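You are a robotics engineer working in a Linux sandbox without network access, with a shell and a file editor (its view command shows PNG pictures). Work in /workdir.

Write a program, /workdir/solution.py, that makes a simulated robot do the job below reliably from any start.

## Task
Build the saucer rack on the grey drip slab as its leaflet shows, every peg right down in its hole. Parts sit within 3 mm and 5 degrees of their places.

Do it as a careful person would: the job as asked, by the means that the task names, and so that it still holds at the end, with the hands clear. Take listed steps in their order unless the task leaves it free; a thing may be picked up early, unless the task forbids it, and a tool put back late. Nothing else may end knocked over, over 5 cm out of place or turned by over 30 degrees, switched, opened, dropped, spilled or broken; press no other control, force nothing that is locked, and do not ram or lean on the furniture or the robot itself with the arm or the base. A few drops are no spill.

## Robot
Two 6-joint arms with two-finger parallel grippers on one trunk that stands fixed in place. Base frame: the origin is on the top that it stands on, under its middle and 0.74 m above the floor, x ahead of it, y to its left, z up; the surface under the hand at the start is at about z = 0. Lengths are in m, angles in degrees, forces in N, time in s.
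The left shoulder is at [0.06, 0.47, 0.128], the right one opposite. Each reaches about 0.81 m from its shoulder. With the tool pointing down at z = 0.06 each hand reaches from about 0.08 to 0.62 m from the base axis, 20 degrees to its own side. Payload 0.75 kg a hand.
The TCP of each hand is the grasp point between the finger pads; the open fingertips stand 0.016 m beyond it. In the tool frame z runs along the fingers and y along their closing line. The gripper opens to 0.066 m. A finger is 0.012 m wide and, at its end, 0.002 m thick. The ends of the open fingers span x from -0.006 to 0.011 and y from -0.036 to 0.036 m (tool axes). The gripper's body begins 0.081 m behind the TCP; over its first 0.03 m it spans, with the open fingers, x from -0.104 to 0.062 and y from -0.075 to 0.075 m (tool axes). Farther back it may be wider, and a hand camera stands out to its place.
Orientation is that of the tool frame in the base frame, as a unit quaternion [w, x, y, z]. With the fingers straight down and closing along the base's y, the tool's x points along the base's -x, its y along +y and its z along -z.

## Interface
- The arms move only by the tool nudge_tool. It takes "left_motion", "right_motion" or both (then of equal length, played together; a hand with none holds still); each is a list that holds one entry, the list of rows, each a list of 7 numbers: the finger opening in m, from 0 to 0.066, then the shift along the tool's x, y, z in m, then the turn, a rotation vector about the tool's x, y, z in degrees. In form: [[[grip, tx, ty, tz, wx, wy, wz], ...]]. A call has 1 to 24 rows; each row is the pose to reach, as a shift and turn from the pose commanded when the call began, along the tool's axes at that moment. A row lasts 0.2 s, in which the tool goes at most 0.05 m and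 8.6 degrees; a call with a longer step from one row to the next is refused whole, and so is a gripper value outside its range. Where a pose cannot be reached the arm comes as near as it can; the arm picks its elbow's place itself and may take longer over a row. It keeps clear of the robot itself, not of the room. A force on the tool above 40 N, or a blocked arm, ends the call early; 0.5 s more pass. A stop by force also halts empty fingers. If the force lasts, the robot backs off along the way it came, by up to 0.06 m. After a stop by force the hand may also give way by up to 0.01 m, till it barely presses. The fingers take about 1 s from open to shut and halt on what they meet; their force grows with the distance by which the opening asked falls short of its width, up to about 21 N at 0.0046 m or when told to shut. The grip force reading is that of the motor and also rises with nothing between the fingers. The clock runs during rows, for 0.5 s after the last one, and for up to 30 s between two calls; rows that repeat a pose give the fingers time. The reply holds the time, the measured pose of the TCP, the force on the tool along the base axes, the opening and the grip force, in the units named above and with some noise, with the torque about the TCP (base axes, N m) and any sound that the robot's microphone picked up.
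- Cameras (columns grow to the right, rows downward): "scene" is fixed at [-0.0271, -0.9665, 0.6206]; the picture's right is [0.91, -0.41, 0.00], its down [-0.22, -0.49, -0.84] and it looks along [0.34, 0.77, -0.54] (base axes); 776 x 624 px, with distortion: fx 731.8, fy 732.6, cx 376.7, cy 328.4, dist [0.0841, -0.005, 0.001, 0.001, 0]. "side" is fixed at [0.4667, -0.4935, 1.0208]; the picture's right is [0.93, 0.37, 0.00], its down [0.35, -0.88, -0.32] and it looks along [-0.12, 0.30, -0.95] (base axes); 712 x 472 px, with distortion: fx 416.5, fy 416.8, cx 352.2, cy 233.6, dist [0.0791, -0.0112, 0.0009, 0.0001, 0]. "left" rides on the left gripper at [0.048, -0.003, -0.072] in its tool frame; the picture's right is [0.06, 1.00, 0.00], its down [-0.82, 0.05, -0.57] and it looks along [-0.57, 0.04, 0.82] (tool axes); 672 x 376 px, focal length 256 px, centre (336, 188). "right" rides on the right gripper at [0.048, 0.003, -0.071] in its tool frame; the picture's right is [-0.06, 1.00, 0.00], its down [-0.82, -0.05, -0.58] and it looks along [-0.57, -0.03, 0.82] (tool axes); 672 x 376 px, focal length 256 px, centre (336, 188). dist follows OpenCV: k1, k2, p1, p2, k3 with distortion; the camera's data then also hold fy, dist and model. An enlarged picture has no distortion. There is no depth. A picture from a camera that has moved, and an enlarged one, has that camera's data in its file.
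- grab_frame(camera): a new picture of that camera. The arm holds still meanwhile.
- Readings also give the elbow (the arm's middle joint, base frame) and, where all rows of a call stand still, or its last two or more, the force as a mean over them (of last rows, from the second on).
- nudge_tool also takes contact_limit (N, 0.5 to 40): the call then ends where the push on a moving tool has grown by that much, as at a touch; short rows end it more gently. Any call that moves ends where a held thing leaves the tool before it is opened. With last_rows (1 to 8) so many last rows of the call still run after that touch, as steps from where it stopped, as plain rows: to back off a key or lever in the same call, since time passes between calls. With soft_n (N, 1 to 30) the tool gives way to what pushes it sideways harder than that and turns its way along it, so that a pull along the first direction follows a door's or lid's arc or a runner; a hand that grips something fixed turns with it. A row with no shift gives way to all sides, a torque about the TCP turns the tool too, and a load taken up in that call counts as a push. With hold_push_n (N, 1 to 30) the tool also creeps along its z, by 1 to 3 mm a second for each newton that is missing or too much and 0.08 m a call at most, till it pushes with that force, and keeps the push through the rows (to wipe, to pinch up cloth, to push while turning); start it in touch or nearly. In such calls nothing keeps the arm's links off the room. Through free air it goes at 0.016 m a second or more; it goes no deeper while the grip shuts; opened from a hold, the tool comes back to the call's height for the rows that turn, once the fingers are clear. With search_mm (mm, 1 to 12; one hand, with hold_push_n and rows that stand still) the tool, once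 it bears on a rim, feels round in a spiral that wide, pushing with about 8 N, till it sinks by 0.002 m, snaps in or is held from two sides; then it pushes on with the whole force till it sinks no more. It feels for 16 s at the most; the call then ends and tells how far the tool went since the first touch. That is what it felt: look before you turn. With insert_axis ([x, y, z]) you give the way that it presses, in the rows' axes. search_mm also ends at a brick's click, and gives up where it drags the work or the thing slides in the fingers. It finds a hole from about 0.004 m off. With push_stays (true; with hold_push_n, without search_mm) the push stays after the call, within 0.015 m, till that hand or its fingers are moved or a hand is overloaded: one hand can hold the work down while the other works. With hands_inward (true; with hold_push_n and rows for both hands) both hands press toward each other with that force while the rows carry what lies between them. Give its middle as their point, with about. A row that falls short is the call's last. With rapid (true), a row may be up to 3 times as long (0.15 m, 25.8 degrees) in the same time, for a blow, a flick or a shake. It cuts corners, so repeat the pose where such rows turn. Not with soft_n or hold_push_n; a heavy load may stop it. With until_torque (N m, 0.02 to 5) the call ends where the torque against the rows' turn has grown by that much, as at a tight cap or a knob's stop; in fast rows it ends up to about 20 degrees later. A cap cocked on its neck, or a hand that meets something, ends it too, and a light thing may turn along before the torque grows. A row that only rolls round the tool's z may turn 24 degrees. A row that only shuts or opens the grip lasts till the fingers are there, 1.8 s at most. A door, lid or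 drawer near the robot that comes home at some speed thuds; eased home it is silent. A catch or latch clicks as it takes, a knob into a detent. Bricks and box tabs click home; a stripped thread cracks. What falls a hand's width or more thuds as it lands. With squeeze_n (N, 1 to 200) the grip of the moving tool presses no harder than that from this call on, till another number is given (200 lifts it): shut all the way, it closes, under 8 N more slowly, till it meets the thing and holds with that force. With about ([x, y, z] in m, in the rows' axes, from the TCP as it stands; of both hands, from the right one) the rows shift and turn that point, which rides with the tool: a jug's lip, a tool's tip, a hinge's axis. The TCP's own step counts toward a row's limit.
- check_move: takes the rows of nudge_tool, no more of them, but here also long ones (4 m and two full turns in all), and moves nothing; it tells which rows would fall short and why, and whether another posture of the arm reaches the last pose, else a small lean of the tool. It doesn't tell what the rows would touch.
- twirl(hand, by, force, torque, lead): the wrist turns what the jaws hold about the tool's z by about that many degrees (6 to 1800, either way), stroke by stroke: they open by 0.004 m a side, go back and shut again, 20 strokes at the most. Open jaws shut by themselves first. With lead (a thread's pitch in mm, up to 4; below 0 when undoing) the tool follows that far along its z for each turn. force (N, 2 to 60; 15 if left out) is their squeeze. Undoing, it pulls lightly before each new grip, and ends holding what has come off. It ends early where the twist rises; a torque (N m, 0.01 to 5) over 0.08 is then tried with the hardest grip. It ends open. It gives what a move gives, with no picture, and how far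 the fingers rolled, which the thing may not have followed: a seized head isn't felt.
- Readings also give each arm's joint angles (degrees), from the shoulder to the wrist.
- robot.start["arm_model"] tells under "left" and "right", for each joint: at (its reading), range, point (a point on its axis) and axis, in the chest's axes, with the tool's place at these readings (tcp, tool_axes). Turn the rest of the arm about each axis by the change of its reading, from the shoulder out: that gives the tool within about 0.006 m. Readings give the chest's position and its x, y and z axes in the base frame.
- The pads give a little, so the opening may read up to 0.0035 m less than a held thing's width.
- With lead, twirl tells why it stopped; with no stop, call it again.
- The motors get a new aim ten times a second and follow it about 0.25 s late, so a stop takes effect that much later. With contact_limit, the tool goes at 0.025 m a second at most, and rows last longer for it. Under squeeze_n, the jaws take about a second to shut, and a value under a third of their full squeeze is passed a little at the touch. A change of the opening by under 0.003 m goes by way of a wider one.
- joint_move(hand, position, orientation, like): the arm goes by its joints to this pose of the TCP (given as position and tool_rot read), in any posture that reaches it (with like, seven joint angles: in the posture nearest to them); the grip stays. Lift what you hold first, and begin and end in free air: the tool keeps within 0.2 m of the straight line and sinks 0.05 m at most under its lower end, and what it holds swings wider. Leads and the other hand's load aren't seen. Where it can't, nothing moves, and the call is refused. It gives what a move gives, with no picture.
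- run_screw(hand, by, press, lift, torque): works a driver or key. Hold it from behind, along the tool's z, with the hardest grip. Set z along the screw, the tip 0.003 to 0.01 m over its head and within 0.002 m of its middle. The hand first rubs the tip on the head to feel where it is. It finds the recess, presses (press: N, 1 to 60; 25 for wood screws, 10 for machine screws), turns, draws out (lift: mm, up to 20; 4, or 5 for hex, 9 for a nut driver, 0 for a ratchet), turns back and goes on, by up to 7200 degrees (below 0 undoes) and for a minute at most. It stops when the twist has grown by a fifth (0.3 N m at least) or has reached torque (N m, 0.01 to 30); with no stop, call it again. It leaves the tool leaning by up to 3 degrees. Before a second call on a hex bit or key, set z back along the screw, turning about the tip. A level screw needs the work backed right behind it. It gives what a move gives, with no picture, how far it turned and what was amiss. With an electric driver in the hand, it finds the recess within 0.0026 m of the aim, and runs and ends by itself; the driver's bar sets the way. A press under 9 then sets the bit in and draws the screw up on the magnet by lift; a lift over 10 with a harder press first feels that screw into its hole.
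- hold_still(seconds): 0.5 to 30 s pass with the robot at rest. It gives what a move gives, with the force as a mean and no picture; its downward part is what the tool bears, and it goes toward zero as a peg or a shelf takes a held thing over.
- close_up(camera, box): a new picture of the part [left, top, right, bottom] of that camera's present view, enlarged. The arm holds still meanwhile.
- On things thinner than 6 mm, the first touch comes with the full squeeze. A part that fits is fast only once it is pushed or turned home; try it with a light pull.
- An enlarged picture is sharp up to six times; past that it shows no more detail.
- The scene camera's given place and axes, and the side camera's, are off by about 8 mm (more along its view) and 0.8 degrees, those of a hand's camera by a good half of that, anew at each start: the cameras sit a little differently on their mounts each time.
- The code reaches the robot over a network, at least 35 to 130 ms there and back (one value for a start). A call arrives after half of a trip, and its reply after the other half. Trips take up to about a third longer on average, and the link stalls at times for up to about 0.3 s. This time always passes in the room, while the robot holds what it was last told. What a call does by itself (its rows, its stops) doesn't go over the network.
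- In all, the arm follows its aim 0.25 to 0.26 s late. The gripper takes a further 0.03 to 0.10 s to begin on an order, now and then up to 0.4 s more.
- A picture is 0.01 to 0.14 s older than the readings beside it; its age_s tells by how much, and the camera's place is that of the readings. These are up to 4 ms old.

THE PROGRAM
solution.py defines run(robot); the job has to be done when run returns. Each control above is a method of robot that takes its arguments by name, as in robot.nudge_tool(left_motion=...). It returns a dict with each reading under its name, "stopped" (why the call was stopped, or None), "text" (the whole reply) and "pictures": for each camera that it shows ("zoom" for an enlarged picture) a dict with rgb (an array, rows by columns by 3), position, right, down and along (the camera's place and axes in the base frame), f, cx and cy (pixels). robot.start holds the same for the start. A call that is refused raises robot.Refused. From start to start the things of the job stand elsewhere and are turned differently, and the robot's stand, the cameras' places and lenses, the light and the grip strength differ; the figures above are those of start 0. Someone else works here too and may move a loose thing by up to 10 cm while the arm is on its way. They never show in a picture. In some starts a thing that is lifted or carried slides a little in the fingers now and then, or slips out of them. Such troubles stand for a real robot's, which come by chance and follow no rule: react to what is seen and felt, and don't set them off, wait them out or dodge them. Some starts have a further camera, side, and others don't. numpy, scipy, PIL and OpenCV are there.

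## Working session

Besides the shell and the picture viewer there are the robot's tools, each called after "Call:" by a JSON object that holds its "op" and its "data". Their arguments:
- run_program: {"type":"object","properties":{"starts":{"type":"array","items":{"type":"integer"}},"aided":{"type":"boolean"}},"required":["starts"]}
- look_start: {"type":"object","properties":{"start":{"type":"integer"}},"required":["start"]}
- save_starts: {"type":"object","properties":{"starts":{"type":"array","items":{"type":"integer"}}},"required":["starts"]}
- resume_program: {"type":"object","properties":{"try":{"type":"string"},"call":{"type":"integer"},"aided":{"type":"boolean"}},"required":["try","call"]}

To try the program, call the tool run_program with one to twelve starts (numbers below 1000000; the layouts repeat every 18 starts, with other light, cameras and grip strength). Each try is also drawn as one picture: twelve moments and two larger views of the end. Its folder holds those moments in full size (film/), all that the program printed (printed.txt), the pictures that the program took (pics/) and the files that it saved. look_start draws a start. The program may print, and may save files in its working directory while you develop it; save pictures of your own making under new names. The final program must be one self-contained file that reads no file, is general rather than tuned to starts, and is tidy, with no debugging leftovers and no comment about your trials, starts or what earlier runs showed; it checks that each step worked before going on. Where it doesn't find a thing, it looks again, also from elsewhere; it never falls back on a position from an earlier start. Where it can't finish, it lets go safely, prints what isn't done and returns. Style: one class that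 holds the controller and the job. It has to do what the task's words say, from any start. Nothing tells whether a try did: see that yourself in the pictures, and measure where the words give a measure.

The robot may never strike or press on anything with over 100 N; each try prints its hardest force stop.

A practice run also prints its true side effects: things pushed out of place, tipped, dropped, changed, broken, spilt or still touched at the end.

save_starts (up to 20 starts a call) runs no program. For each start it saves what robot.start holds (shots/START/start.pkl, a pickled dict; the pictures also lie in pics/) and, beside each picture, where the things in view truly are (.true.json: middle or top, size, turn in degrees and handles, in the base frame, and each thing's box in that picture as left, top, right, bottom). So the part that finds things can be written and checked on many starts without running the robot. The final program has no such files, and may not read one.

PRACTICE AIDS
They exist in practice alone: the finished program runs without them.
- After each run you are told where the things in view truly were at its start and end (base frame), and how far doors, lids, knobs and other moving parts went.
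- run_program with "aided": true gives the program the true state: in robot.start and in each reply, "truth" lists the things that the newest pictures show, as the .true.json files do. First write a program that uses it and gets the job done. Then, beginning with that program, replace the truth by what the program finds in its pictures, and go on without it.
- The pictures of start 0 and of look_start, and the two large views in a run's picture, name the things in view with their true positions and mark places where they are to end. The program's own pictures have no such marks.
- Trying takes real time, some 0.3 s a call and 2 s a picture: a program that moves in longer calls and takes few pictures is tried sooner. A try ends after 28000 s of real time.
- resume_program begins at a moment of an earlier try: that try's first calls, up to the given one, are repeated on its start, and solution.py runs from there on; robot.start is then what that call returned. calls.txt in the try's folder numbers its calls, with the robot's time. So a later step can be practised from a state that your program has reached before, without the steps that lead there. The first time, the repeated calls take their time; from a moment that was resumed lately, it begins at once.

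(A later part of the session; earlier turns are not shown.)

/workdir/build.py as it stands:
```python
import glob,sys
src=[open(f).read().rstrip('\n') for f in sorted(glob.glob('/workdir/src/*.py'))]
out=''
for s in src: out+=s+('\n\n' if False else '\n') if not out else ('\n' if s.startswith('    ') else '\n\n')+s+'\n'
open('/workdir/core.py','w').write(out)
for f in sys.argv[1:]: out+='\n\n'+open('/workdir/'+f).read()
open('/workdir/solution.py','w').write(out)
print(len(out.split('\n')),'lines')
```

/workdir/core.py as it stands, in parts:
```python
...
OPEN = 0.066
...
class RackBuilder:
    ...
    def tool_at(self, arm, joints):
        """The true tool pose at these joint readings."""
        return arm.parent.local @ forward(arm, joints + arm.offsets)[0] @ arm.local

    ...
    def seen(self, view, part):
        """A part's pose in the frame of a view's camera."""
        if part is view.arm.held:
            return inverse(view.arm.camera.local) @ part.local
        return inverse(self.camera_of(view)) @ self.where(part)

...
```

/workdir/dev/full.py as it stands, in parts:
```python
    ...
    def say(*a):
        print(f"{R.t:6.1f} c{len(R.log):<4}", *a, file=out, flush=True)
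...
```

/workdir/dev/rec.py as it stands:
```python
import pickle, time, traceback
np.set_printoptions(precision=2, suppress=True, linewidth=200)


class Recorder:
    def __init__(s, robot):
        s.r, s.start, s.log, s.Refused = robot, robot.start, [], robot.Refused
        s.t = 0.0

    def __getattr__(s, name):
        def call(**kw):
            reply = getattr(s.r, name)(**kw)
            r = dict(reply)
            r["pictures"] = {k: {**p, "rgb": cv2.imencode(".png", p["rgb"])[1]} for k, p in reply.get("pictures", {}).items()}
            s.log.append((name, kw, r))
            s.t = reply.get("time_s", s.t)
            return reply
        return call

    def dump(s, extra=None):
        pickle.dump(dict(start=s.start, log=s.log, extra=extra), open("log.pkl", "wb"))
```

```bash
cd /workdir; ls runs; ls runs/013_start104 | head -8; ls -la runs/*/snaps.pkl; cat /tmp/r104.txt; ps aux | grep python | head; cat dev/srch1.py dev/plan3.py dev/off.py dev/replay.py dev/sum.sh
```

```text
002_start0
003_start0
004_start0
005_start11
005_start15
006_start5
006_start7
007_start2
008_start2
009_start20
009_start33
010_start38
010_start41
010_start46
010_start51
011_start54
011_start55
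011_start57
011_start58
011_start60
011_start62
011_start63
011_start66
012_start67
012_start68
012_start70
012_start71
012_start79
012_start83
013_start100
013_start101
013_start102
013_start104
013_start106
013_start107
013_start67
013_start90
013_start94
013_start97
calls.txt
film
film.png
log.pkl
look001.jpg
look002.jpg
look003.jpg
look004.jpg
-rw-r--r-- 1 agent agent  25130101 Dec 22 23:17 runs/007_start2/snaps.pkl
-rw-r--r-- 1 agent agent  62951009 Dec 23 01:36 runs/010_start38/snaps.pkl
-rw-r--r-- 1 agent agent  61158277 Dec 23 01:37 runs/010_start41/snaps.pkl
-rw-r--r-- 1 agent agent  61424904 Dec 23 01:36 runs/010_start46/snaps.pkl
-rw-r--r-- 1 agent agent  68298910 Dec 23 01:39 runs/010_start51/snaps.pkl
-rw-r--r-- 1 agent agent  52807012 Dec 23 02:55 runs/011_start62/snaps.pkl
-rw-r--r-- 1 agent agent 141204048 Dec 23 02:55 runs/011_start63/snaps.pkl
-rw-r--r-- 1 agent agent  47759457 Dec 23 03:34 runs/012_start67/snaps.pkl
-rw-r--r-- 1 agent agent  14797867 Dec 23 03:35 runs/012_start70/snaps.pkl
-rw-r--r-- 1 agent agent  56956120 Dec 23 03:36 runs/012_start71/snaps.pkl
-rw-r--r-- 1 agent agent  39893557 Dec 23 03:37 runs/012_start79/snaps.pkl
-rw-r--r-- 1 agent agent  39925913 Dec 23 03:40 runs/012_start83/snaps.pkl
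-rw-r--r-- 1 agent agent  52814918 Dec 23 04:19 runs/013_start90/snaps.pkl
agent     6810  0.0  0.0   4320  2668 ?        S    04:22   0:00 grep python
"""re-runs the recorded searches of a run (after the first) with the present code"""
from held2 import *
def searches(run):
    L=pickle.load(open(f'/workdir/runs/{run}/log.pkl','rb'))['log']
    S=pickle.load(open(f'/workdir/runs/{run}/snaps.pkl','rb'))
    for i,(tag,k,st) in enumerate(S):
        if tag!='search' or i==0: continue
        end=S[i+1][1] if i+1<len(S) else len(L)
        b=restore(st); views=[]; T={}
        for n,kw,r in L[k:end]:
            if n=='nudge_tool': b.take_reading(b.right if 'right_motion' in kw else b.left,r)
            if n=='grab_frame' and kw['camera']=='right':
                r=dict(r); p=r['pictures']['right']; r['pictures']={'right':{**p,'rgb':cv2.imdecode(p['rgb'],1)}}
                b.robot=Record(grab_frame=lambda **kw:r,Refused=KeyboardInterrupt); views.append(b.take_view(b.right)); views[-1].rgb=r['pictures']['right']['rgb']
                tr=r['truth']; tr=tr['things'] if isinstance(tr,dict) else tr
                for t in tr: T[t['name'],tuple(np.round(t['centre'],2))]=t
        yield k,b,views,list(T.values())
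def report(b,views,T,old,y0):
    G=flat(0.281,y0,0,-90*DEG)@inverse(b.where(b.slab))
    for p in b.parts:
        if any(p is o for o in old): continue
        est=G@b.where(p); c=apply(est,np.mean(bounds(p.kind),0)); t=min(T,key=lambda t:np.linalg.norm(t['centre']-c))
        print('   new',p.kind,getattr(p.parent,'kind',None),(c*1e3).round(),f'lean {lean_of(est)/DEG:.0f} agree {b.agreement(views,p):.2f} | {t["name"]} err',((c-t['centre'])*1e3).round(1),'tilt',t['tilt'])
if __name__=='__main__':
    run=sys.argv[1]; y0=-0.25 if int(run.split('start')[1])%18 in (2,5,16) else -0.3 if int(run.split('start')[1])%18==17 else -0.2
    for j,(k,b,views,T) in enumerate(searches(run)):
        if len(sys.argv)>2 and str(j) not in sys.argv[2:]: continue
        old=list(b.parts); t0=time.time(); print(run,j,'call',k,len(views),'views; missing',b.missing())
        for n in (11,len(views)):
            b.recognise(views[:n]); print('  after',n,b.missing(),f'{time.time()-t0:.0f}s'); report(b,views[:n],T,old,y0)
            if not b.missing() or n==len(views): break
"""plans the rest of the job from the state after a recorded search"""
from srch1 import *
import plan2
run=sys.argv[1]
for j,(k,b,views,T) in enumerate(searches(run)):
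    if j!=int(sys.argv[2]): continue
    b.recognise(views[:11])
    if b.missing(): b.recognise(views)
    print('missing',b.missing()); t0=time.time(); out=[]; plan2.stub(b,out)
    for k in range(int(sys.argv[3]) if len(sys.argv)>3 else 20):
        e=b.empty_seats()
        if not e: break
        try: b.fill(e[0])
        except RuntimeError as x: out.append(f'\n FAIL {x!r}'); break
    print(run,f'{time.time()-t0:.0f}s',''.join(out),flush=True); break
import sys; sys.path.insert(0,'/workdir')
import pickle, numpy as np, cv2, time, json, glob
from core import *
np.set_printoptions(precision=2,suppress=True,linewidth=220)
def load(run):
    L=pickle.load(open(f'/workdir/runs/{run}/log.pkl','rb'))
    for n,kw,r in L['log']:
        for p in r.get('pictures',{}).values(): p['rgb']=cv2.imdecode(p['rgb'],1)
    return L
class Feed:
    """hands out recorded pictures"""
    def __init__(s,L): s.start=L['start']; s.pics=[r for n,kw,r in L['log'] if n in('grab_frame','close_up')]; s.k=0
    def grab_frame(s,**kw): s.k+=1; return s.pics[s.k-1]
    close_up=grab_frame
def truth(n):
    d={}
    for f in glob.glob(f'/workdir/shots/{n%18}/pics/*.true.json'):
        for t in json.load(open(f))['things']: d[t['name'],tuple(t['centre'])]=t
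    return list(d.values())
def overlay(b,view,rgb,scale=2):
    im=cv2.resize(rgb[...,::-1],None,fx=scale,fy=scale,interpolation=cv2.INTER_CUBIC)
    im=np.clip(im*(200/np.percentile(im,90)),0,255).astype(np.uint8)
    for p in b.parts:
        s=b.edge_samples(view,p)
        if not len(s[0]): continue
        px=project(view,apply(inverse(b.camera_of(view))@b.where(p),s[0]))
        m=b.measure(view,p,s,np.zeros((6,6)))[2]
        for q,ok in zip(px,m): cv2.circle(im,tuple(int(round(v)) for v in (q+0.5)*scale-0.5),1,(0,255,0) if ok else (0,0,255),-1)
    return im
class Snaps:
    def __init__(s,run):
        s.L=load(run); s.snaps=pickle.load(open(f'/workdir/runs/{run}/snaps.pkl','rb'))
    def get(s,n):
        """the builder before look n (from 1), its arm and the reply"""
        k,st=s.snaps[n-1]; b=RackBuilder.__new__(RackBuilder); vars(b).update(pickle.loads(st))
        name,kw,r=s.L['log'][k]
        b.robot=Record(grab_frame=lambda **kw:r,close_up=lambda **kw:r)
        arm=getattr(b,kw['camera'])
        return b,arm,kw.get('box'),list(r['pictures'].values())[0]
"""replays a run with the code that made it; saves the state before each pick's first check and before each inspection"""
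import sys, pickle, importlib, numpy as np, cv2
sys.path.insert(0,'/workdir')
core=importlib.import_module(sys.argv[1]); run=sys.argv[2]
L=pickle.load(open(f'/workdir/runs/{run}/log.pkl','rb'))
class Done(Exception): pass
class Feed:
    Refused=KeyboardInterrupt
    def __init__(s): s.start=L['start']; s.k=0
    def __getattr__(s,name):
        def call(**kw):
            if s.k>=len(L['log']): raise Done
            n,kw0,r=L['log'][s.k]
            if n!=name: print('diverged at',s.k,n,name); raise Done
            s.k+=1; r=dict(r); r['pictures']={c:{**p,'rgb':cv2.imdecode(p['rgb'],1)} for c,p in r['pictures'].items()}
            return r
        return call
R=Feed(); b=core.RackBuilder(R); snaps=[]; fresh=[0]
def snap(tag): snaps.append((tag,R.k,pickle.dumps({k:v for k,v in vars(b).items() if k!='robot' and not callable(v)})))
def wrap(n,pre):
    f=getattr(b,n)
    def g(*a,**k): pre(*a); return f(*a,**k)
    setattr(b,n,g)
def picked(*a): fresh[0]=1; snap('pick')
def checked(arm):
    if fresh[0]: snap('held'); fresh[0]=0
wrap('pick',picked); wrap('check_load',checked); wrap('inspect',lambda:snap('inspect')); wrap('search',lambda:snap('search'))
try: b.run()
except Done: pass
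pickle.dump(snaps,open(f'/workdir/runs/{run}/snaps.pkl','wb')); print(run,R.k,len(L['log']),len(snaps))
for d in "$@"; do echo "== $d $(grep -o 'real [0-9]*' $d/trace.txt | tail -1)"; grep -nE "PRINT (Set|Giv|Not)|FORGET|JUMP|SEARCH|RELAY|READY|PUT_ASIDE|insert False|Traceback" $d/trace.txt | grep -v "^[12]:" | sed 's/  */ /g' | cut -c1-130 | head -${N:-14}; done
```

```bash
cd /workdir/dev; cat plan2.py; grep -n "def restore" -A8 held2.py; cat ed.py
```

```text
from off import *
KIND={'peg rail':'rail','handle bar':'bar','teaspoon holder':'cup','short peg':'short peg','tall peg':'tall peg'}
def world(n):
    s=pickle.load(open(f'/workdir/shots/{n}/start.pkl','rb')); b=RackBuilder(Record(start=s)); tr=truth(n)
    sl=[t['centre'][1] for t in tr if t['name']=='drip slab']; y=sl[0] if sl else -0.25 if n in(2,5) else -0.2
    b.slab=b.new_part('slab',None,flat(0.281,y,0,-90*DEG),ON_TABLE); b.new_part('pins',b.slab,np.eye(4),np.zeros(6))
    b.seats=[new_seat(k,b.slab,l,HANDLING[k].depth,b.slab.local[:3,1] if 'peg' in k else None) for k,l in leaflet_steps()]
    P=np.array([t['centre'][:2] for t in tr if t['name'].endswith(' peg')]); yaw=[t['yaw'] for t in tr if t['name']=='tall peg'][0]
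    h=b.new_part('holder',None,flat(*P.mean(0),0,(yaw+90)*DEG),ON_TABLE)
    for t in tr:
        if t['name'] in KIND:
            k=KIND[t['name']]
            if 'peg' in k:
                l=apply(inverse(b.where(h)),t['centre']); b.new_part(k,h,flat(l[0],l[1],0.006),SEATED)
            else: b.new_part(k,None,flat(*t['centre'][:2],0,t['yaw']*DEG),ON_TABLE)
    lo=-0.3 if n==7 else -0.36 if n==12 else -0.42; hi=0.06; x0=0.53
    b.cards=[solid(np.array([(x,y,z) for y in (lo,hi) for z in (0,.28) for x in (x0+z*.577,.9)]))]
    b.bare=1.0*((CELLS[...,0]<0.53)&(CELLS[...,1]<0.15)&(CELLS[...,1]>-0.6))
    for p in b.parts: b.bare*=beyond_footprint(p.kind,apply(inverse(b.where(p)),CELLS))>0.004
    return b
def stub(b,out):
    def follow(arm,legs,speed=1,free=True,**k):
        b.set_joints(arm,legs[-1][-1]); out.append('' if speed==1 else '!slow')
    b.unfold=lambda arm,goal: b.set_joints(arm,b.joints_for(arm,goal)); b.follow=follow; b.ready_left=lambda:None; pl=b.plan
    def pick(m):
        arm,p,twin,hold=m.arm,m.part,m.twin,m.hold
        arm.gap=opening(p.kind); T=above_floor(b.where(p)@twin@hold,b.where(p),p.kind)
        b.travel(arm,drawn_back(T,0.045)); b.set_joints(arm,b.leaning_into_reach(arm,shifted(T,0.03*UP)))
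        b.attach(p,arm,inverse(hold),SEATED); arm.held=p; arm.gap=np.ptp(bounds(p.kind),0)@np.abs(hold[:3,1])
        out.append(f"{'LEFT:' if arm is b.left else ''}{p.kind[0]}{m.cost:.1f}/p{np.arcsin(hold[0,2])/DEG:.0f}/{(apply(hold,PAD)/MM).round().astype(int).tolist()} ".replace(', ',','))
    def release(arm):
        p=arm.held; W=b.where(p); arm.held=None; out.append(f'->laid{to_step(W)/spread(1,1)} ')
        low=bounds(p.kind)[1]; new=flat(*W[:2,3],0,heading(W)) if SHAPES[p.kind].boxes else W
        b.new_part(p.kind,None,new,ASTRAY)
    b.release=release
    def place(arm,seat):
        p=arm.held; goal=b.place_of(seat)
        g=b.best_turn(arm,p.kind,[goal@t for t in twins(p.kind)],inverse(p.local),b.room(p),seat.facing)[1]
        b.travel(arm,shifted(g@inverse(p.local),0.045*UP)); arm.held=None; b.attach(p,seat.parent,seat.local,SEATED)
        if seat.parent is not b.slab: out.append(f'->rest{goal[:2,3]} ')
    b.pick,b.place=pick,place
if __name__=='__main__':
  for n in map(int,sys.argv[1:]):
    b=world(n); t0=time.time(); out=[]; stub(b,out)
    for k in range(20):
        e=b.empty_seats()
        if not e: break
        try: b.park(b.left); b.fill(e[0])
        except (RuntimeError,LookupError) as x: out.append(f'\n FAIL {x!r}'); break
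    print(n,f'{time.time()-t0:.0f}s',b.missing(),''.join(out),flush=True)
5:def restore(st):
6-    b=RackBuilder.__new__(RackBuilder); vars(b).update(pickle.loads(st)); return b
7-def episodes(run,kinds):
8-    L=pickle.load(open(f'/workdir/runs/{run}/log.pkl','rb'))['log']
9-    y0=-0.25 if int(run.split('start')[1])%18 in (2,5) else -0.2
10-    for tag,k,st in pickle.load(open(f'/workdir/runs/{run}/snaps.pkl','rb')):
11-        if tag!='held': continue
12-        b=restore(st); arm=b.right if b.right.held else b.left; part=arm.held
13-        if part.kind not in kinds: continue
def sub(f,a,b):
    s=open('/workdir/'+f).read(); assert s.count(a)>=1,(f,a); open('/workdir/'+f,'w').write(s.replace(a,b))
def cut(f,a,b):
    s=open('/workdir/'+f).read(); i=s.index(a); return s[i:s.index(b,i)] if b else s[i:]
def swap(f,a,b,new): sub(f,cut(f,a,b),new)
A,B,C,D,E,F=['src/'+n for n in ('a_base.py','b_class.py','c_see.py','d_find.py','e_plan.py','f_job.py')]; H='dev/full.py'
```

```bash
cd /workdir/dev; export OMP_NUM_THREADS=1; timeout 500 python3 plan3.py 012_start71 2 4 2>&1 | tail -20; cat /tmp/r104.txt
```

```text
missing []
012_start71 1s t10.7/p-45/[0,0,60] t0.2/p0/[0,0,78] t0.2/p0/[0,0,78] b0.2/p0/[0,0,8] 
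```

```bash
cd /workdir/dev; export OMP_NUM_THREADS=1; timeout 500 python3 plan3.py 012_start79 1 4 2>&1 | tail -20; cat /tmp/r104.txt; timeout 200 python3 srch1.py 012_start79 1
```

```text
missing []
012_start79 2s s10.2/p65/[0,0,63] t0.2/p0/[0,0,78] t0.1/p0/[0,0,78] t0.5/p10/[0,0,78] 
012_start79 1 call 287 11 views; missing ['short peg']
  after 11 [] 10s
   new short peg None [ 287. -160.   18.] lean 90 agree 0.96 | short peg err [-0.7 -0.4  0.8] tilt 90
```

```bash
cd /workdir; cat > dev/drop.py <<'EOF'
def extra(b, R):
    """lets a few parts go in mid-carry, to exercise the recovery"""
    rng = np.random.default_rng(int(1e4 * np.abs(R.start["right_position"]).sum()))
    plan = {"rail": rng.integers(2), "bar": rng.integers(2), "cup": 0}
    b.say("DROPS", plan); seen = {}; armed = [0]
    place, send = b.place, b.send
    def placing(arm, seat):
        if seat.parent is b.slab:
            seen[seat.kind] = seen.get(seat.kind, -1) + 1
            armed[0] = plan.get(seat.kind) == seen[seat.kind]
        return place(arm, seat)
    def sending(arm, aims, grips=None, **k):
        if armed[0] and len(aims) > 5:
            armed[0] = 0; i = int(len(aims) * rng.uniform(0.1, 0.75)); j = min(i + 3, len(aims) - 1); aims = aims[:j + 1] + [aims[j]] * 8
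            grips = [0.0] * i + [min(arm.width + 0.008, OPEN)] * 4; grips += [0.0] * (len(aims) - len(grips))
            b.say("LETTING GO", arm.held.kind, b.tool_at(arm, aims[i])[:3, 3])
        return send(arm, aims, grips, **k)
    b.place, b.send = placing, sending
EOF
python3 build.py dev/rec.py dev/drop.py dev/full.py; cp core.py dev/core014.py; cat /tmp/r104.txt; ps aux | grep replay | head -2
```

```text
2026 lines
agent     6890  0.0  0.0   4320  2632 ?        S    04:23   0:00 grep replay
```

```bash
cd /workdir; grep -c "" runs/013_start104/calls.txt; grep -n "SEARCH" runs/013_start104/trace.txt; for i in $(seq 50); do [ -s /tmp/r104.txt ] && break; sleep 10; done; cat /tmp/r104.txt
```

```text
472
1:   0.0 c0    SEARCH real 0
145: 150.3 c79   SEARCH real 299
299: 294.6 c128  SEARCH real 522
451: 437.4 c177  SEARCH real 722
603: 575.5 c226  SEARCH real 910
757: 714.2 c275  SEARCH real 1098
911: 855.0 c324  SEARCH real 1279
1065: 996.2 c373  SEARCH real 1477
1219:1140.2 c422  SEARCH real 1683
The rail has not gone in; trying again.
Setback: the right arm was stopped: stopped in row 13 (right hand): the held thing left the tool; the commanded pose is now the measured one.
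Setback: no rail is within reach.
Setback: no rail is within reach.
Setback: no rail is within reach.
Setback: no rail is within reach.
Setback: no rail is within reach.
Setback: no rail is within reach.
Setback: no rail is within reach.
Setback: no rail is within reach.
Not in place: rail, short peg, short peg, short peg, short peg, short peg, short peg, tall peg, tall peg, tall peg, tall peg, bar, bar, cup.
013_start104 472 472 13
```

```bash
cd /workdir/dev; export OMP_NUM_THREADS=1; (timeout 280 python3 srch1.py 013_start104 0 > /tmp/a.txt 2>&1 &) ; timeout 280 python3 plan3.py 013_start104 0 3 2>&1 | tail; cat /tmp/a.txt
```

```text
missing []
013_start104 2s r3.5/p0/[0,0,9] s0.3/p0/[0,0,56] s0.3/p0/[0,0,56] 
```

```bash
sleep 5; cat /tmp/a.txt; cd /workdir; grep -n "NEW rail" runs/013_start104/trace.txt | head
```

```text
013_start104 0 call 79 22 views; missing ['rail']
  after 11 [] 25s
   new rail None [ 358. -158.   13.] lean 34 agree 0.99 | peg rail err [ 0.2 -0.  -0.8] tilt 146
29:  43.2 c25     NEW rail#8 in None [452.0 -174.0 0.0 0.0 0.0 95.0]
30:  43.2 c25     NEW rail#9 in None [384.0 -234.0 0.0 0.0 0.0 82.5]
169: 194.8 c102    NEW rail#23 in None [354.0 -150.0 0.0 0.0 0.0 90.0]
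192: 194.8 c102    NEW rail#24 in None [360.2 -151.9 7.4 -37.0 -37.0 84.2]
238: 261.3 c126    NEW rail#25 in None [352.0 -150.0 0.0 0.0 0.0 90.0]
272: 261.3 c126    NEW rail#26 in None [359.8 -151.6 6.9 -36.2 -36.3 84.6]
323: 336.9 c151    NEW rail#27 in None [354.0 -150.0 0.0 0.0 0.0 90.0]
346: 336.9 c151    NEW rail#28 in None [359.4 -151.8 7.4 -39.6 -40.2 83.4]
392: 404.1 c175    NEW rail#29 in None [352.0 -150.0 0.0 0.0 0.0 90.0]
424: 404.1 c175    NEW rail#30 in None [359.6 -151.6 6.2 -37.6 -37.9 84.2]
```

Call:
{"op": "run_program", "data": {"starts": [108,110,113,116,119,122,123,125], "aided": true}}

```text
start 108: the program ran to its end; ended at 2275 s after 1074 calls; force stops 0; side effects: none; picture: runs/014_start108/film.png
truly, at the start (base frame, m): peg rail middle [0.382, -0.193, 0.009], turned 85.0 degrees; peg rail middle [0.45, -0.235, 0.009], turned 88.0 degrees; tall peg middle [0.34, 0.071, 0.062], turned 102.0 degrees; tall peg middle [0.392, 0.036, 0.062], turned 102.0 degrees; short peg middle [0.21, 0.044, 0.041], turned 102.0 degrees; short peg middle [0.305, 0.018, 0.041], turned 102.0 degrees; short peg middle [0.219, 0.0, 0.041], turned 102.0 degrees; short peg middle [0.296, 0.062, 0.041], turned 102.0 degrees; short peg middle [0.349, 0.027, 0.041], turned 102.0 degrees; short peg middle [0.383, 0.08, 0.041], turned 102.0 degrees; tall peg middle [0.253, 0.053, 0.062], turned 102.0 degrees; tall peg middle [0.262, 0.009, 0.062], turned 102.0 degrees; handle bar middle [0.372, -0.427, 0.006], turned 66.0 degrees; handle bar middle [0.498, -0.523, 0.006], turned -20.0 degrees; teaspoon holder middle [0.152, -0.276, 0.04], turned -16.0 degrees; peg holder middle [0.301, 0.04, 0.011], turned -78.0 degrees
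truly, at the end (base frame, m): peg rail middle [0.322, -0.164, 0.021], turned 90.0 degrees; peg rail middle [0.242, -0.164, 0.021], turned 90.0 degrees; tall peg middle [0.241, -0.243, 0.068], turned 46.0 degrees; tall peg middle [0.242, -0.084, 0.068], turned 45.0 degrees; short peg middle [0.322, -0.204, 0.047], turned 60.0 degrees; short peg middle [0.322, -0.124, 0.047], turned 60.0 degrees; short peg middle [0.321, -0.164, 0.047], turned 62.0 degrees; short peg middle [0.241, -0.164, 0.047], turned 90.0 degrees; short peg middle [0.242, -0.124, 0.047], turned 46.0 degrees; short peg middle [0.242, -0.204, 0.047], turned 90.0 degrees; tall peg middle [0.322, -0.085, 0.068], turned 30.0 degrees; tall peg middle [0.322, -0.244, 0.068], turned 30.0 degrees; handle bar middle [0.282, -0.243, 0.118], turned 0.0 degrees; handle bar middle [0.282, -0.084, 0.118], turned 0.0 degrees; teaspoon holder middle [0.174, -0.343, 0.027], turned 47.0 degrees; gas ring middle [0.346, 0.46, 0.042], turned -90.0 degrees
Not in place: cup.

start 110: the program ran to its end; ended at 2168 s after 1357 calls; force stops 0; side effects: none; picture: runs/014_start110/film.png
truly, at the start (base frame, m): peg rail middle [0.399, -0.237, 0.009], turned 84.0 degrees; peg rail middle [0.467, -0.268, 0.009], turned 87.0 degrees; tall peg middle [0.335, 0.042, 0.062], turned 93.0 degrees; tall peg middle [0.381, 0.0, 0.062], turned 93.0 degrees; short peg middle [0.203, 0.035, 0.041], turned 93.0 degrees; short peg middle [0.293, -0.004, 0.041], turned 93.0 degrees; short peg middle [0.206, -0.008, 0.041], turned 93.0 degrees; short peg middle [0.291, 0.04, 0.041], turned 93.0 degrees; short peg middle [0.337, -0.002, 0.041], turned 93.0 degrees; short peg middle [0.379, 0.044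, 0.041], turned 93.0 degrees; tall peg middle [0.247, 0.038, 0.062], turned 93.0 degrees; tall peg middle [0.25, -0.006, 0.062], turned 93.0 degrees; handle bar middle [0.397, -0.45, 0.006], turned -104.0 degrees; handle bar middle [0.296, -0.555, 0.006], turned -156.0 degrees; teaspoon holder middle [0.238, -0.466, 0.04], turned -143.0 degrees; peg holder middle [0.292, 0.018, 0.011], turned -87.0 degrees
truly, at the end (base frame, m): peg rail middle [0.321, -0.214, 0.021], turned 90.0 degrees; peg rail middle [0.241, -0.213, 0.021], turned 90.0 degrees; tall peg middle [0.336, 0.044, 0.062], turned 92.0 degrees; tall peg middle [0.382, 0.002, 0.062], turned 92.0 degrees; short peg middle [0.243, -0.171, 0.047], turned 45.0 degrees; short peg middle [0.32, -0.175, 0.047], turned 61.0 degrees; short peg middle [0.321, -0.254, 0.047], turned 45.0 degrees; short peg middle [0.321, -0.214, 0.047], turned 60.0 degrees; short peg middle [0.294, -0.001, 0.041], turned -178.0 degrees; short peg middle [0.38, 0.046, 0.041], turned 92.0 degrees; tall peg middle [0.248, 0.041, 0.062], turned 92.0 degrees; tall peg middle [0.257, 0.005, 0.061], turned 95.0 degrees; handle bar middle [0.397, -0.45, 0.006], turned -104.0 degrees; handle bar middle [0.296, -0.555, 0.006], turned -156.0 degrees; teaspoon holder middle [0.238, -0.466, 0.04], turned -143.0 degrees; gas ring middle [0.346, 0.41, 0.042], turned -90.0 degrees
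Not in place: short peg, short peg, short peg, tall peg, tall peg, tall peg, tall peg, bar, bar, cup.

start 113: the program ran to its end; ended at 1273 s after 762 calls; force stops 0; side effects: none; picture: runs/014_start113/film.png
truly, at the start (base frame, m): peg rail middle [0.119, -0.269, 0.009], turned 57.0 degrees; peg rail middle [0.442, -0.119, 0.009], turned -111.0 degrees; tall peg middle [0.308, 0.047, 0.062], turned 91.0 degrees; tall peg middle [0.353, 0.004, 0.062], turned 91.0 degrees; short peg middle [0.176, 0.046, 0.041], turned 91.0 degrees; short peg middle [0.265, 0.003, 0.041], turned 91.0 degrees; short peg middle [0.177, 0.002, 0.041], turned 91.0 degrees; short peg middle [0.264, 0.047, 0.041], turned 91.0 degrees; short peg middle [0.309, 0.003, 0.041], turned 91.0 degrees; short peg middle [0.352, 0.048, 0.041], turned 91.0 degrees; tall peg middle [0.22, 0.046, 0.062], turned 91.0 degrees; tall peg middle [0.221, 0.002, 0.062], turned 91.0 degrees; handle bar middle [0.38, -0.39, 0.006], turned -87.0 degrees; handle bar middle [0.471, -0.551, 0.006], turned -5.0 degrees; teaspoon holder middle [0.278, -0.53, 0.04], turned 77.0 degrees; gas ring middle [0.346, 0.41, 0.042], turned -90.0 degrees
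truly, at the end (base frame, m): peg rail middle [0.321, -0.213, 0.021], turned 90.0 degrees; peg rail middle [0.241, -0.213, 0.021], turned -90.0 degrees; tall peg middle [0.241, -0.293, 0.068], turned 31.0 degrees; tall peg middle [0.241, -0.133, 0.068], turned 91.0 degrees; short peg middle [0.241, -0.174, 0.047], turned 61.0 degrees; short peg middle [0.321, -0.174, 0.047], turned 61.0 degrees; short peg middle [0.321, -0.254, 0.047], turned 60.0 degrees; short peg middle [0.321, -0.213, 0.047], turned 60.0 degrees; short peg middle [0.241, -0.214, 0.047], turned 45.0 degrees; short peg middle [0.241, -0.254, 0.047], turned 2.0 degrees; tall peg middle [0.321, -0.133, 0.068], turned 15.0 degrees; tall peg middle [0.32, -0.293, 0.068], turned 15.0 degrees; handle bar middle [0.281, -0.294, 0.118], turned 180.0 degrees; handle bar middle [0.281, -0.134, 0.118], turned 0.0 degrees; teaspoon holder middle [0.278, -0.467, 0.04], turned -100.0 degrees; gas ring middle [0.346, 0.41, 0.042], turned -90.0 degrees
Not in place: cup.

start 116: the program ran to its end; ended at 1009 s after 609 calls; force stops 0; side effects: none; picture: runs/014_start116/film.png
truly, at the start (base frame, m): peg rail middle [0.397, -0.188, 0.009], turned 91.0 degrees; peg rail middle [0.463, -0.305, 0.009], turned -95.0 degrees; tall peg middle [0.36, 0.059, 0.062], turned 74.0 degrees; tall peg middle [0.39, 0.005, 0.062], turned 74.0 degrees; short peg middle [0.233, 0.097, 0.041], turned 74.0 degrees; short peg middle [0.305, 0.029, 0.041], turned 74.0 degrees; short peg middle [0.221, 0.054, 0.041], turned 74.0 degrees; short peg middle [0.318, 0.072, 0.041], turned 74.0 degrees; short peg middle [0.348, 0.017, 0.041], turned 74.0 degrees; short peg middle [0.402, 0.047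, 0.041], turned 74.0 degrees; tall peg middle [0.276, 0.084, 0.062], turned 74.0 degrees; tall peg middle [0.263, 0.042, 0.062], turned 74.0 degrees; handle bar middle [0.234, -0.457, 0.006], turned -176.0 degrees; handle bar middle [0.326, -0.397, 0.006], turned 170.0 degrees; teaspoon holder middle [0.458, -0.482, 0.04], turned 154.0 degrees; peg holder middle [0.312, 0.051, 0.011], turned -106.0 degrees
truly, at the end (base frame, m): peg rail middle [0.322, -0.164, 0.021], turned 90.0 degrees; peg rail middle [0.241, -0.163, 0.021], turned -90.0 degrees; tall peg middle [0.24, -0.243, 0.068], turned 15.0 degrees; tall peg middle [0.241, -0.084, 0.068], turned 15.0 degrees; short peg middle [0.241, -0.124, 0.047], turned 45.0 degrees; short peg middle [0.321, -0.124, 0.047], turned 63.0 degrees; short peg middle [0.321, -0.164, 0.047], turned 60.0 degrees; short peg middle [0.241, -0.163, 0.047], turned 1.0 degrees; short peg middle [0.322, -0.204, 0.047], turned 1.0 degrees; short peg middle [0.241, -0.203, 0.047], turned 4.0 degrees; tall peg middle [0.321, -0.243, 0.068], turned 0.0 degrees; tall peg middle [0.322, -0.084, 0.068], turned 15.0 degrees; handle bar middle [0.282, -0.084, 0.118], turned 180.0 degrees; handle bar middle [0.339, -0.334, 0.018], turned -140.0 degrees; teaspoon holder middle [0.458, -0.482, 0.04], turned 154.0 degrees; gas ring middle [0.346, 0.46, 0.042], turned -90.0 degrees
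Not in place: bar, cup.

start 119: the program ran to its end; ended at 1949 s after 974 calls; force stops 0; side effects: none; picture: runs/014_start119/film.png
truly, at the start (base frame, m): peg rail middle [0.4, -0.142, 0.009], turned 85.0 degrees; peg rail middle [0.455, -0.2, 0.009], turned 90.0 degrees; tall peg middle [0.355, 0.092, 0.062], turned 75.0 degrees; tall peg middle [0.387, 0.038, 0.062], turned 75.0 degrees; short peg middle [0.227, 0.125, 0.041], turned 75.0 degrees; short peg middle [0.302, 0.06, 0.041], turned 75.0 degrees; short peg middle [0.216, 0.083, 0.041], turned 75.0 degrees; short peg middle [0.313, 0.103, 0.041], turned 75.0 degrees; short peg middle [0.344, 0.049, 0.041], turned 75.0 degrees; short peg middle [0.398, 0.081, 0.041], turned 75.0 degrees; tall peg middle [0.27, 0.114, 0.062], turned 75.0 degrees; tall peg middle [0.259, 0.071, 0.062], turned 75.0 degrees; handle bar middle [0.423, -0.44, 0.006], turned -37.0 degrees; handle bar middle [0.492, -0.254, 0.006], turned 89.0 degrees; teaspoon holder middle [0.297, -0.447, 0.04], turned 43.0 degrees; peg holder middle [0.307, 0.082, 0.011], turned -105.0 degrees
truly, at the end (base frame, m): peg rail middle [0.32, -0.165, 0.021], turned 90.0 degrees; peg rail middle [0.24, -0.163, 0.021], turned 90.0 degrees; tall peg middle [0.24, -0.243, 0.068], turned 14.0 degrees; tall peg middle [0.24, -0.083, 0.068], turned 15.0 degrees; short peg middle [0.241, -0.123, 0.047], turned 31.0 degrees; short peg middle [0.321, -0.204, 0.047], turned -45.0 degrees; short peg middle [0.321, -0.164, 0.047], turned 45.0 degrees; short peg middle [0.24, -0.164, 0.047], turned 0.0 degrees; short peg middle [0.321, -0.124, 0.047], turned 45.0 degrees; short peg middle [0.241, -0.203, 0.047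], turned 1.0 degrees; tall peg middle [0.32, -0.245, 0.068], turned 0.0 degrees; tall peg middle [0.32, -0.084, 0.068], turned 0.0 degrees; handle bar middle [0.281, -0.084, 0.118], turned -1.0 degrees; handle bar middle [0.281, -0.244, 0.118], turned 0.0 degrees; teaspoon holder middle [0.502, -0.428, 0.027], turned 160.0 degrees; gas ring middle [0.346, 0.46, 0.042], turned -90.0 degrees
Not in place: cup.

start 122: the program ran to its end; ended at 1783 s after 962 calls; force stops 0; side effects: saucer cup on the floor; picture: runs/014_start122/film.png
truly, at the start (base frame, m): peg rail middle [0.387, -0.239, 0.009], turned -97.0 degrees; peg rail middle [0.456, -0.181, 0.009], turned -86.0 degrees; tall peg middle [0.318, 0.057, 0.062], turned 63.0 degrees; tall peg middle [0.337, -0.002, 0.062], turned 63.0 degrees; short peg middle [0.201, 0.118, 0.041], turned 63.0 degrees; short peg middle [0.259, 0.039, 0.041], turned 63.0 degrees; short peg middle [0.181, 0.079, 0.041], turned 63.0 degrees; short peg middle [0.279, 0.078, 0.041], turned 63.0 degrees; short peg middle [0.298, 0.018, 0.041], turned 63.0 degrees; short peg middle [0.357, 0.037, 0.041], turned 63.0 degrees; tall peg middle [0.24, 0.098, 0.062], turned 63.0 degrees; tall peg middle [0.22, 0.059, 0.062], turned 63.0 degrees; handle bar middle [0.386, -0.407, 0.006], turned -169.0 degrees; handle bar middle [0.522, -0.476, 0.006], turned 145.0 degrees; teaspoon holder middle [0.269, -0.488, 0.04], turned 39.0 degrees; peg holder middle [0.269, 0.058, 0.011], turned -117.0 degrees
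truly, at the end (base frame, m): peg rail middle [0.322, -0.163, 0.021], turned -90.0 degrees; peg rail middle [0.241, -0.164, 0.021], turned -90.0 degrees; tall peg middle [0.241, -0.083, 0.068], turned 1.0 degrees; tall peg middle [0.322, -0.083, 0.068], turned 0.0 degrees; short peg middle [0.241, -0.204, 0.047], turned 33.0 degrees; short peg middle [0.322, -0.163, 0.047], turned -60.0 degrees; short peg middle [0.321, -0.123, 0.047], turned -60.0 degrees; short peg middle [0.241, -0.164, 0.047], turned 0.0 degrees; short peg middle [0.321, -0.203, 0.047], turned 0.0 degrees; short peg middle [0.241, -0.124, 0.047], turned 0.0 degrees; tall peg middle [0.241, -0.243, 0.068], turned -15.0 degrees; tall peg middle [0.321, -0.243, 0.068], turned -15.0 degrees; handle bar middle [0.282, -0.084, 0.118], turned -180.0 degrees; handle bar middle [0.282, -0.244, 0.118], turned 180.0 degrees; teaspoon holder middle [0.292, -0.84, -0.713], turned 3.0 degrees; gas ring middle [0.346, 0.46, 0.042], turned -90.0 degrees
Not in place: cup.

start 123: the program ran to its end; ended at 1258 s after 703 calls; force stops 0; side effects: none; picture: runs/014_start123/film.png
truly, at the start (base frame, m): peg rail middle [0.498, 0.125, 0.009], turned -179.0 degrees; peg rail middle [0.418, -0.146, 0.009], turned -84.0 degrees; tall peg middle [0.308, 0.062, 0.062], turned 86.0 degrees; tall peg middle [0.349, 0.015, 0.062], turned 86.0 degrees; short peg middle [0.176, 0.071, 0.041], turned 86.0 degrees; short peg middle [0.261, 0.021, 0.041], turned 86.0 degrees; short peg middle [0.173, 0.027, 0.041], turned 86.0 degrees; short peg middle [0.264, 0.065, 0.041], turned 86.0 degrees; short peg middle [0.305, 0.018, 0.041], turned 86.0 degrees; short peg middle [0.352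, 0.059, 0.041], turned 86.0 degrees; tall peg middle [0.22, 0.068, 0.062], turned 86.0 degrees; tall peg middle [0.217, 0.024, 0.062], turned 86.0 degrees; handle bar middle [0.406, -0.385, 0.006], turned -142.0 degrees; handle bar middle [0.49, -0.475, 0.006], turned -167.0 degrees; teaspoon holder middle [0.243, -0.419, 0.04], turned -168.0 degrees; peg holder middle [0.263, 0.043, 0.011], turned -94.0 degrees
truly, at the end (base frame, m): peg rail middle [0.241, -0.163, 0.021], turned -90.0 degrees; peg rail middle [0.321, -0.164, 0.021], turned -90.0 degrees; tall peg middle [0.241, -0.243, 0.068], turned 15.0 degrees; tall peg middle [0.241, -0.083, 0.068], turned 30.0 degrees; short peg middle [0.322, -0.204, 0.047], turned 61.0 degrees; short peg middle [0.321, -0.124, 0.047], turned 60.0 degrees; short peg middle [0.321, -0.164, 0.047], turned 60.0 degrees; short peg middle [0.241, -0.124, 0.047], turned 105.0 degrees; short peg middle [0.241, -0.164, 0.047], turned 0.0 degrees; short peg middle [0.242, -0.204, 0.047], turned 0.0 degrees; tall peg middle [0.321, -0.244, 0.068], turned 15.0 degrees; tall peg middle [0.32, -0.084, 0.068], turned 15.0 degrees; handle bar middle [0.282, -0.244, 0.118], turned 179.0 degrees; handle bar middle [0.281, -0.083, 0.118], turned -180.0 degrees; teaspoon holder middle [0.28, -0.317, 0.052], turned 132.0 degrees; gas ring middle [0.346, 0.46, 0.042], turned -90.0 degrees
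The rack is built.

start 125: the program ran to its end; ended at 1358 s after 760 calls; force stops 0; side effects: none; picture: runs/014_start125/film.png
truly, at the start (base frame, m): peg rail middle [0.393, -0.261, 0.009], turned -96.0 degrees; peg rail middle [0.467, -0.266, 0.009], turned -104.0 degrees; tall peg middle [0.25, -0.026, 0.062], turned 103.0 degrees; tall peg middle [0.303, -0.059, 0.062], turned 103.0 degrees; short peg middle [0.121, -0.056, 0.041], turned 103.0 degrees; short peg middle [0.217, -0.079, 0.041], turned 103.0 degrees; short peg middle [0.131, -0.099, 0.041], turned 103.0 degrees; short peg middle [0.207, -0.036, 0.041], turned 103.0 degrees; short peg middle [0.26, -0.069, 0.041], turned 103.0 degrees; short peg middle [0.293, -0.016, 0.041], turned 103.0 degrees; tall peg middle [0.164, -0.046, 0.062], turned 103.0 degrees; tall peg middle [0.174, -0.089, 0.062], turned 103.0 degrees; handle bar middle [0.432, -0.438, 0.006], turned -24.0 degrees; handle bar middle [0.262, -0.512, 0.006], turned 13.0 degrees; teaspoon holder middle [0.55, -0.583, 0.04], turned 171.0 degrees; peg holder middle [0.212, -0.057, 0.011], turned -77.0 degrees
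truly, at the end (base frame, m): peg rail middle [0.241, -0.263, 0.021], turned 90.0 degrees; peg rail middle [0.321, -0.263, 0.021], turned -90.0 degrees; tall peg middle [0.321, -0.183, 0.068], turned 30.0 degrees; tall peg middle [0.241, -0.183, 0.068], turned 45.0 degrees; short peg middle [0.241, -0.304, 0.047], turned 136.0 degrees; short peg middle [0.321, -0.224, 0.047], turned 61.0 degrees; short peg middle [0.322, -0.303, 0.047], turned 60.0 degrees; short peg middle [0.321, -0.264, 0.047], turned 60.0 degrees; short peg middle [0.241, -0.263, 0.047], turned 45.0 degrees; short peg middle [0.241, -0.224, 0.047], turned 1.0 degrees; tall peg middle [0.242, -0.343, 0.068], turned -15.0 degrees; tall peg middle [0.322, -0.343, 0.068], turned 30.0 degrees; handle bar middle [0.281, -0.343, 0.118], turned 0.0 degrees; handle bar middle [0.281, -0.183, 0.118], turned 0.0 degrees; teaspoon holder middle [0.282, -0.417, 0.052], turned -166.0 degrees; gas ring middle [0.346, 0.36, 0.042], turned -90.0 degrees
Not in place: cup.
```

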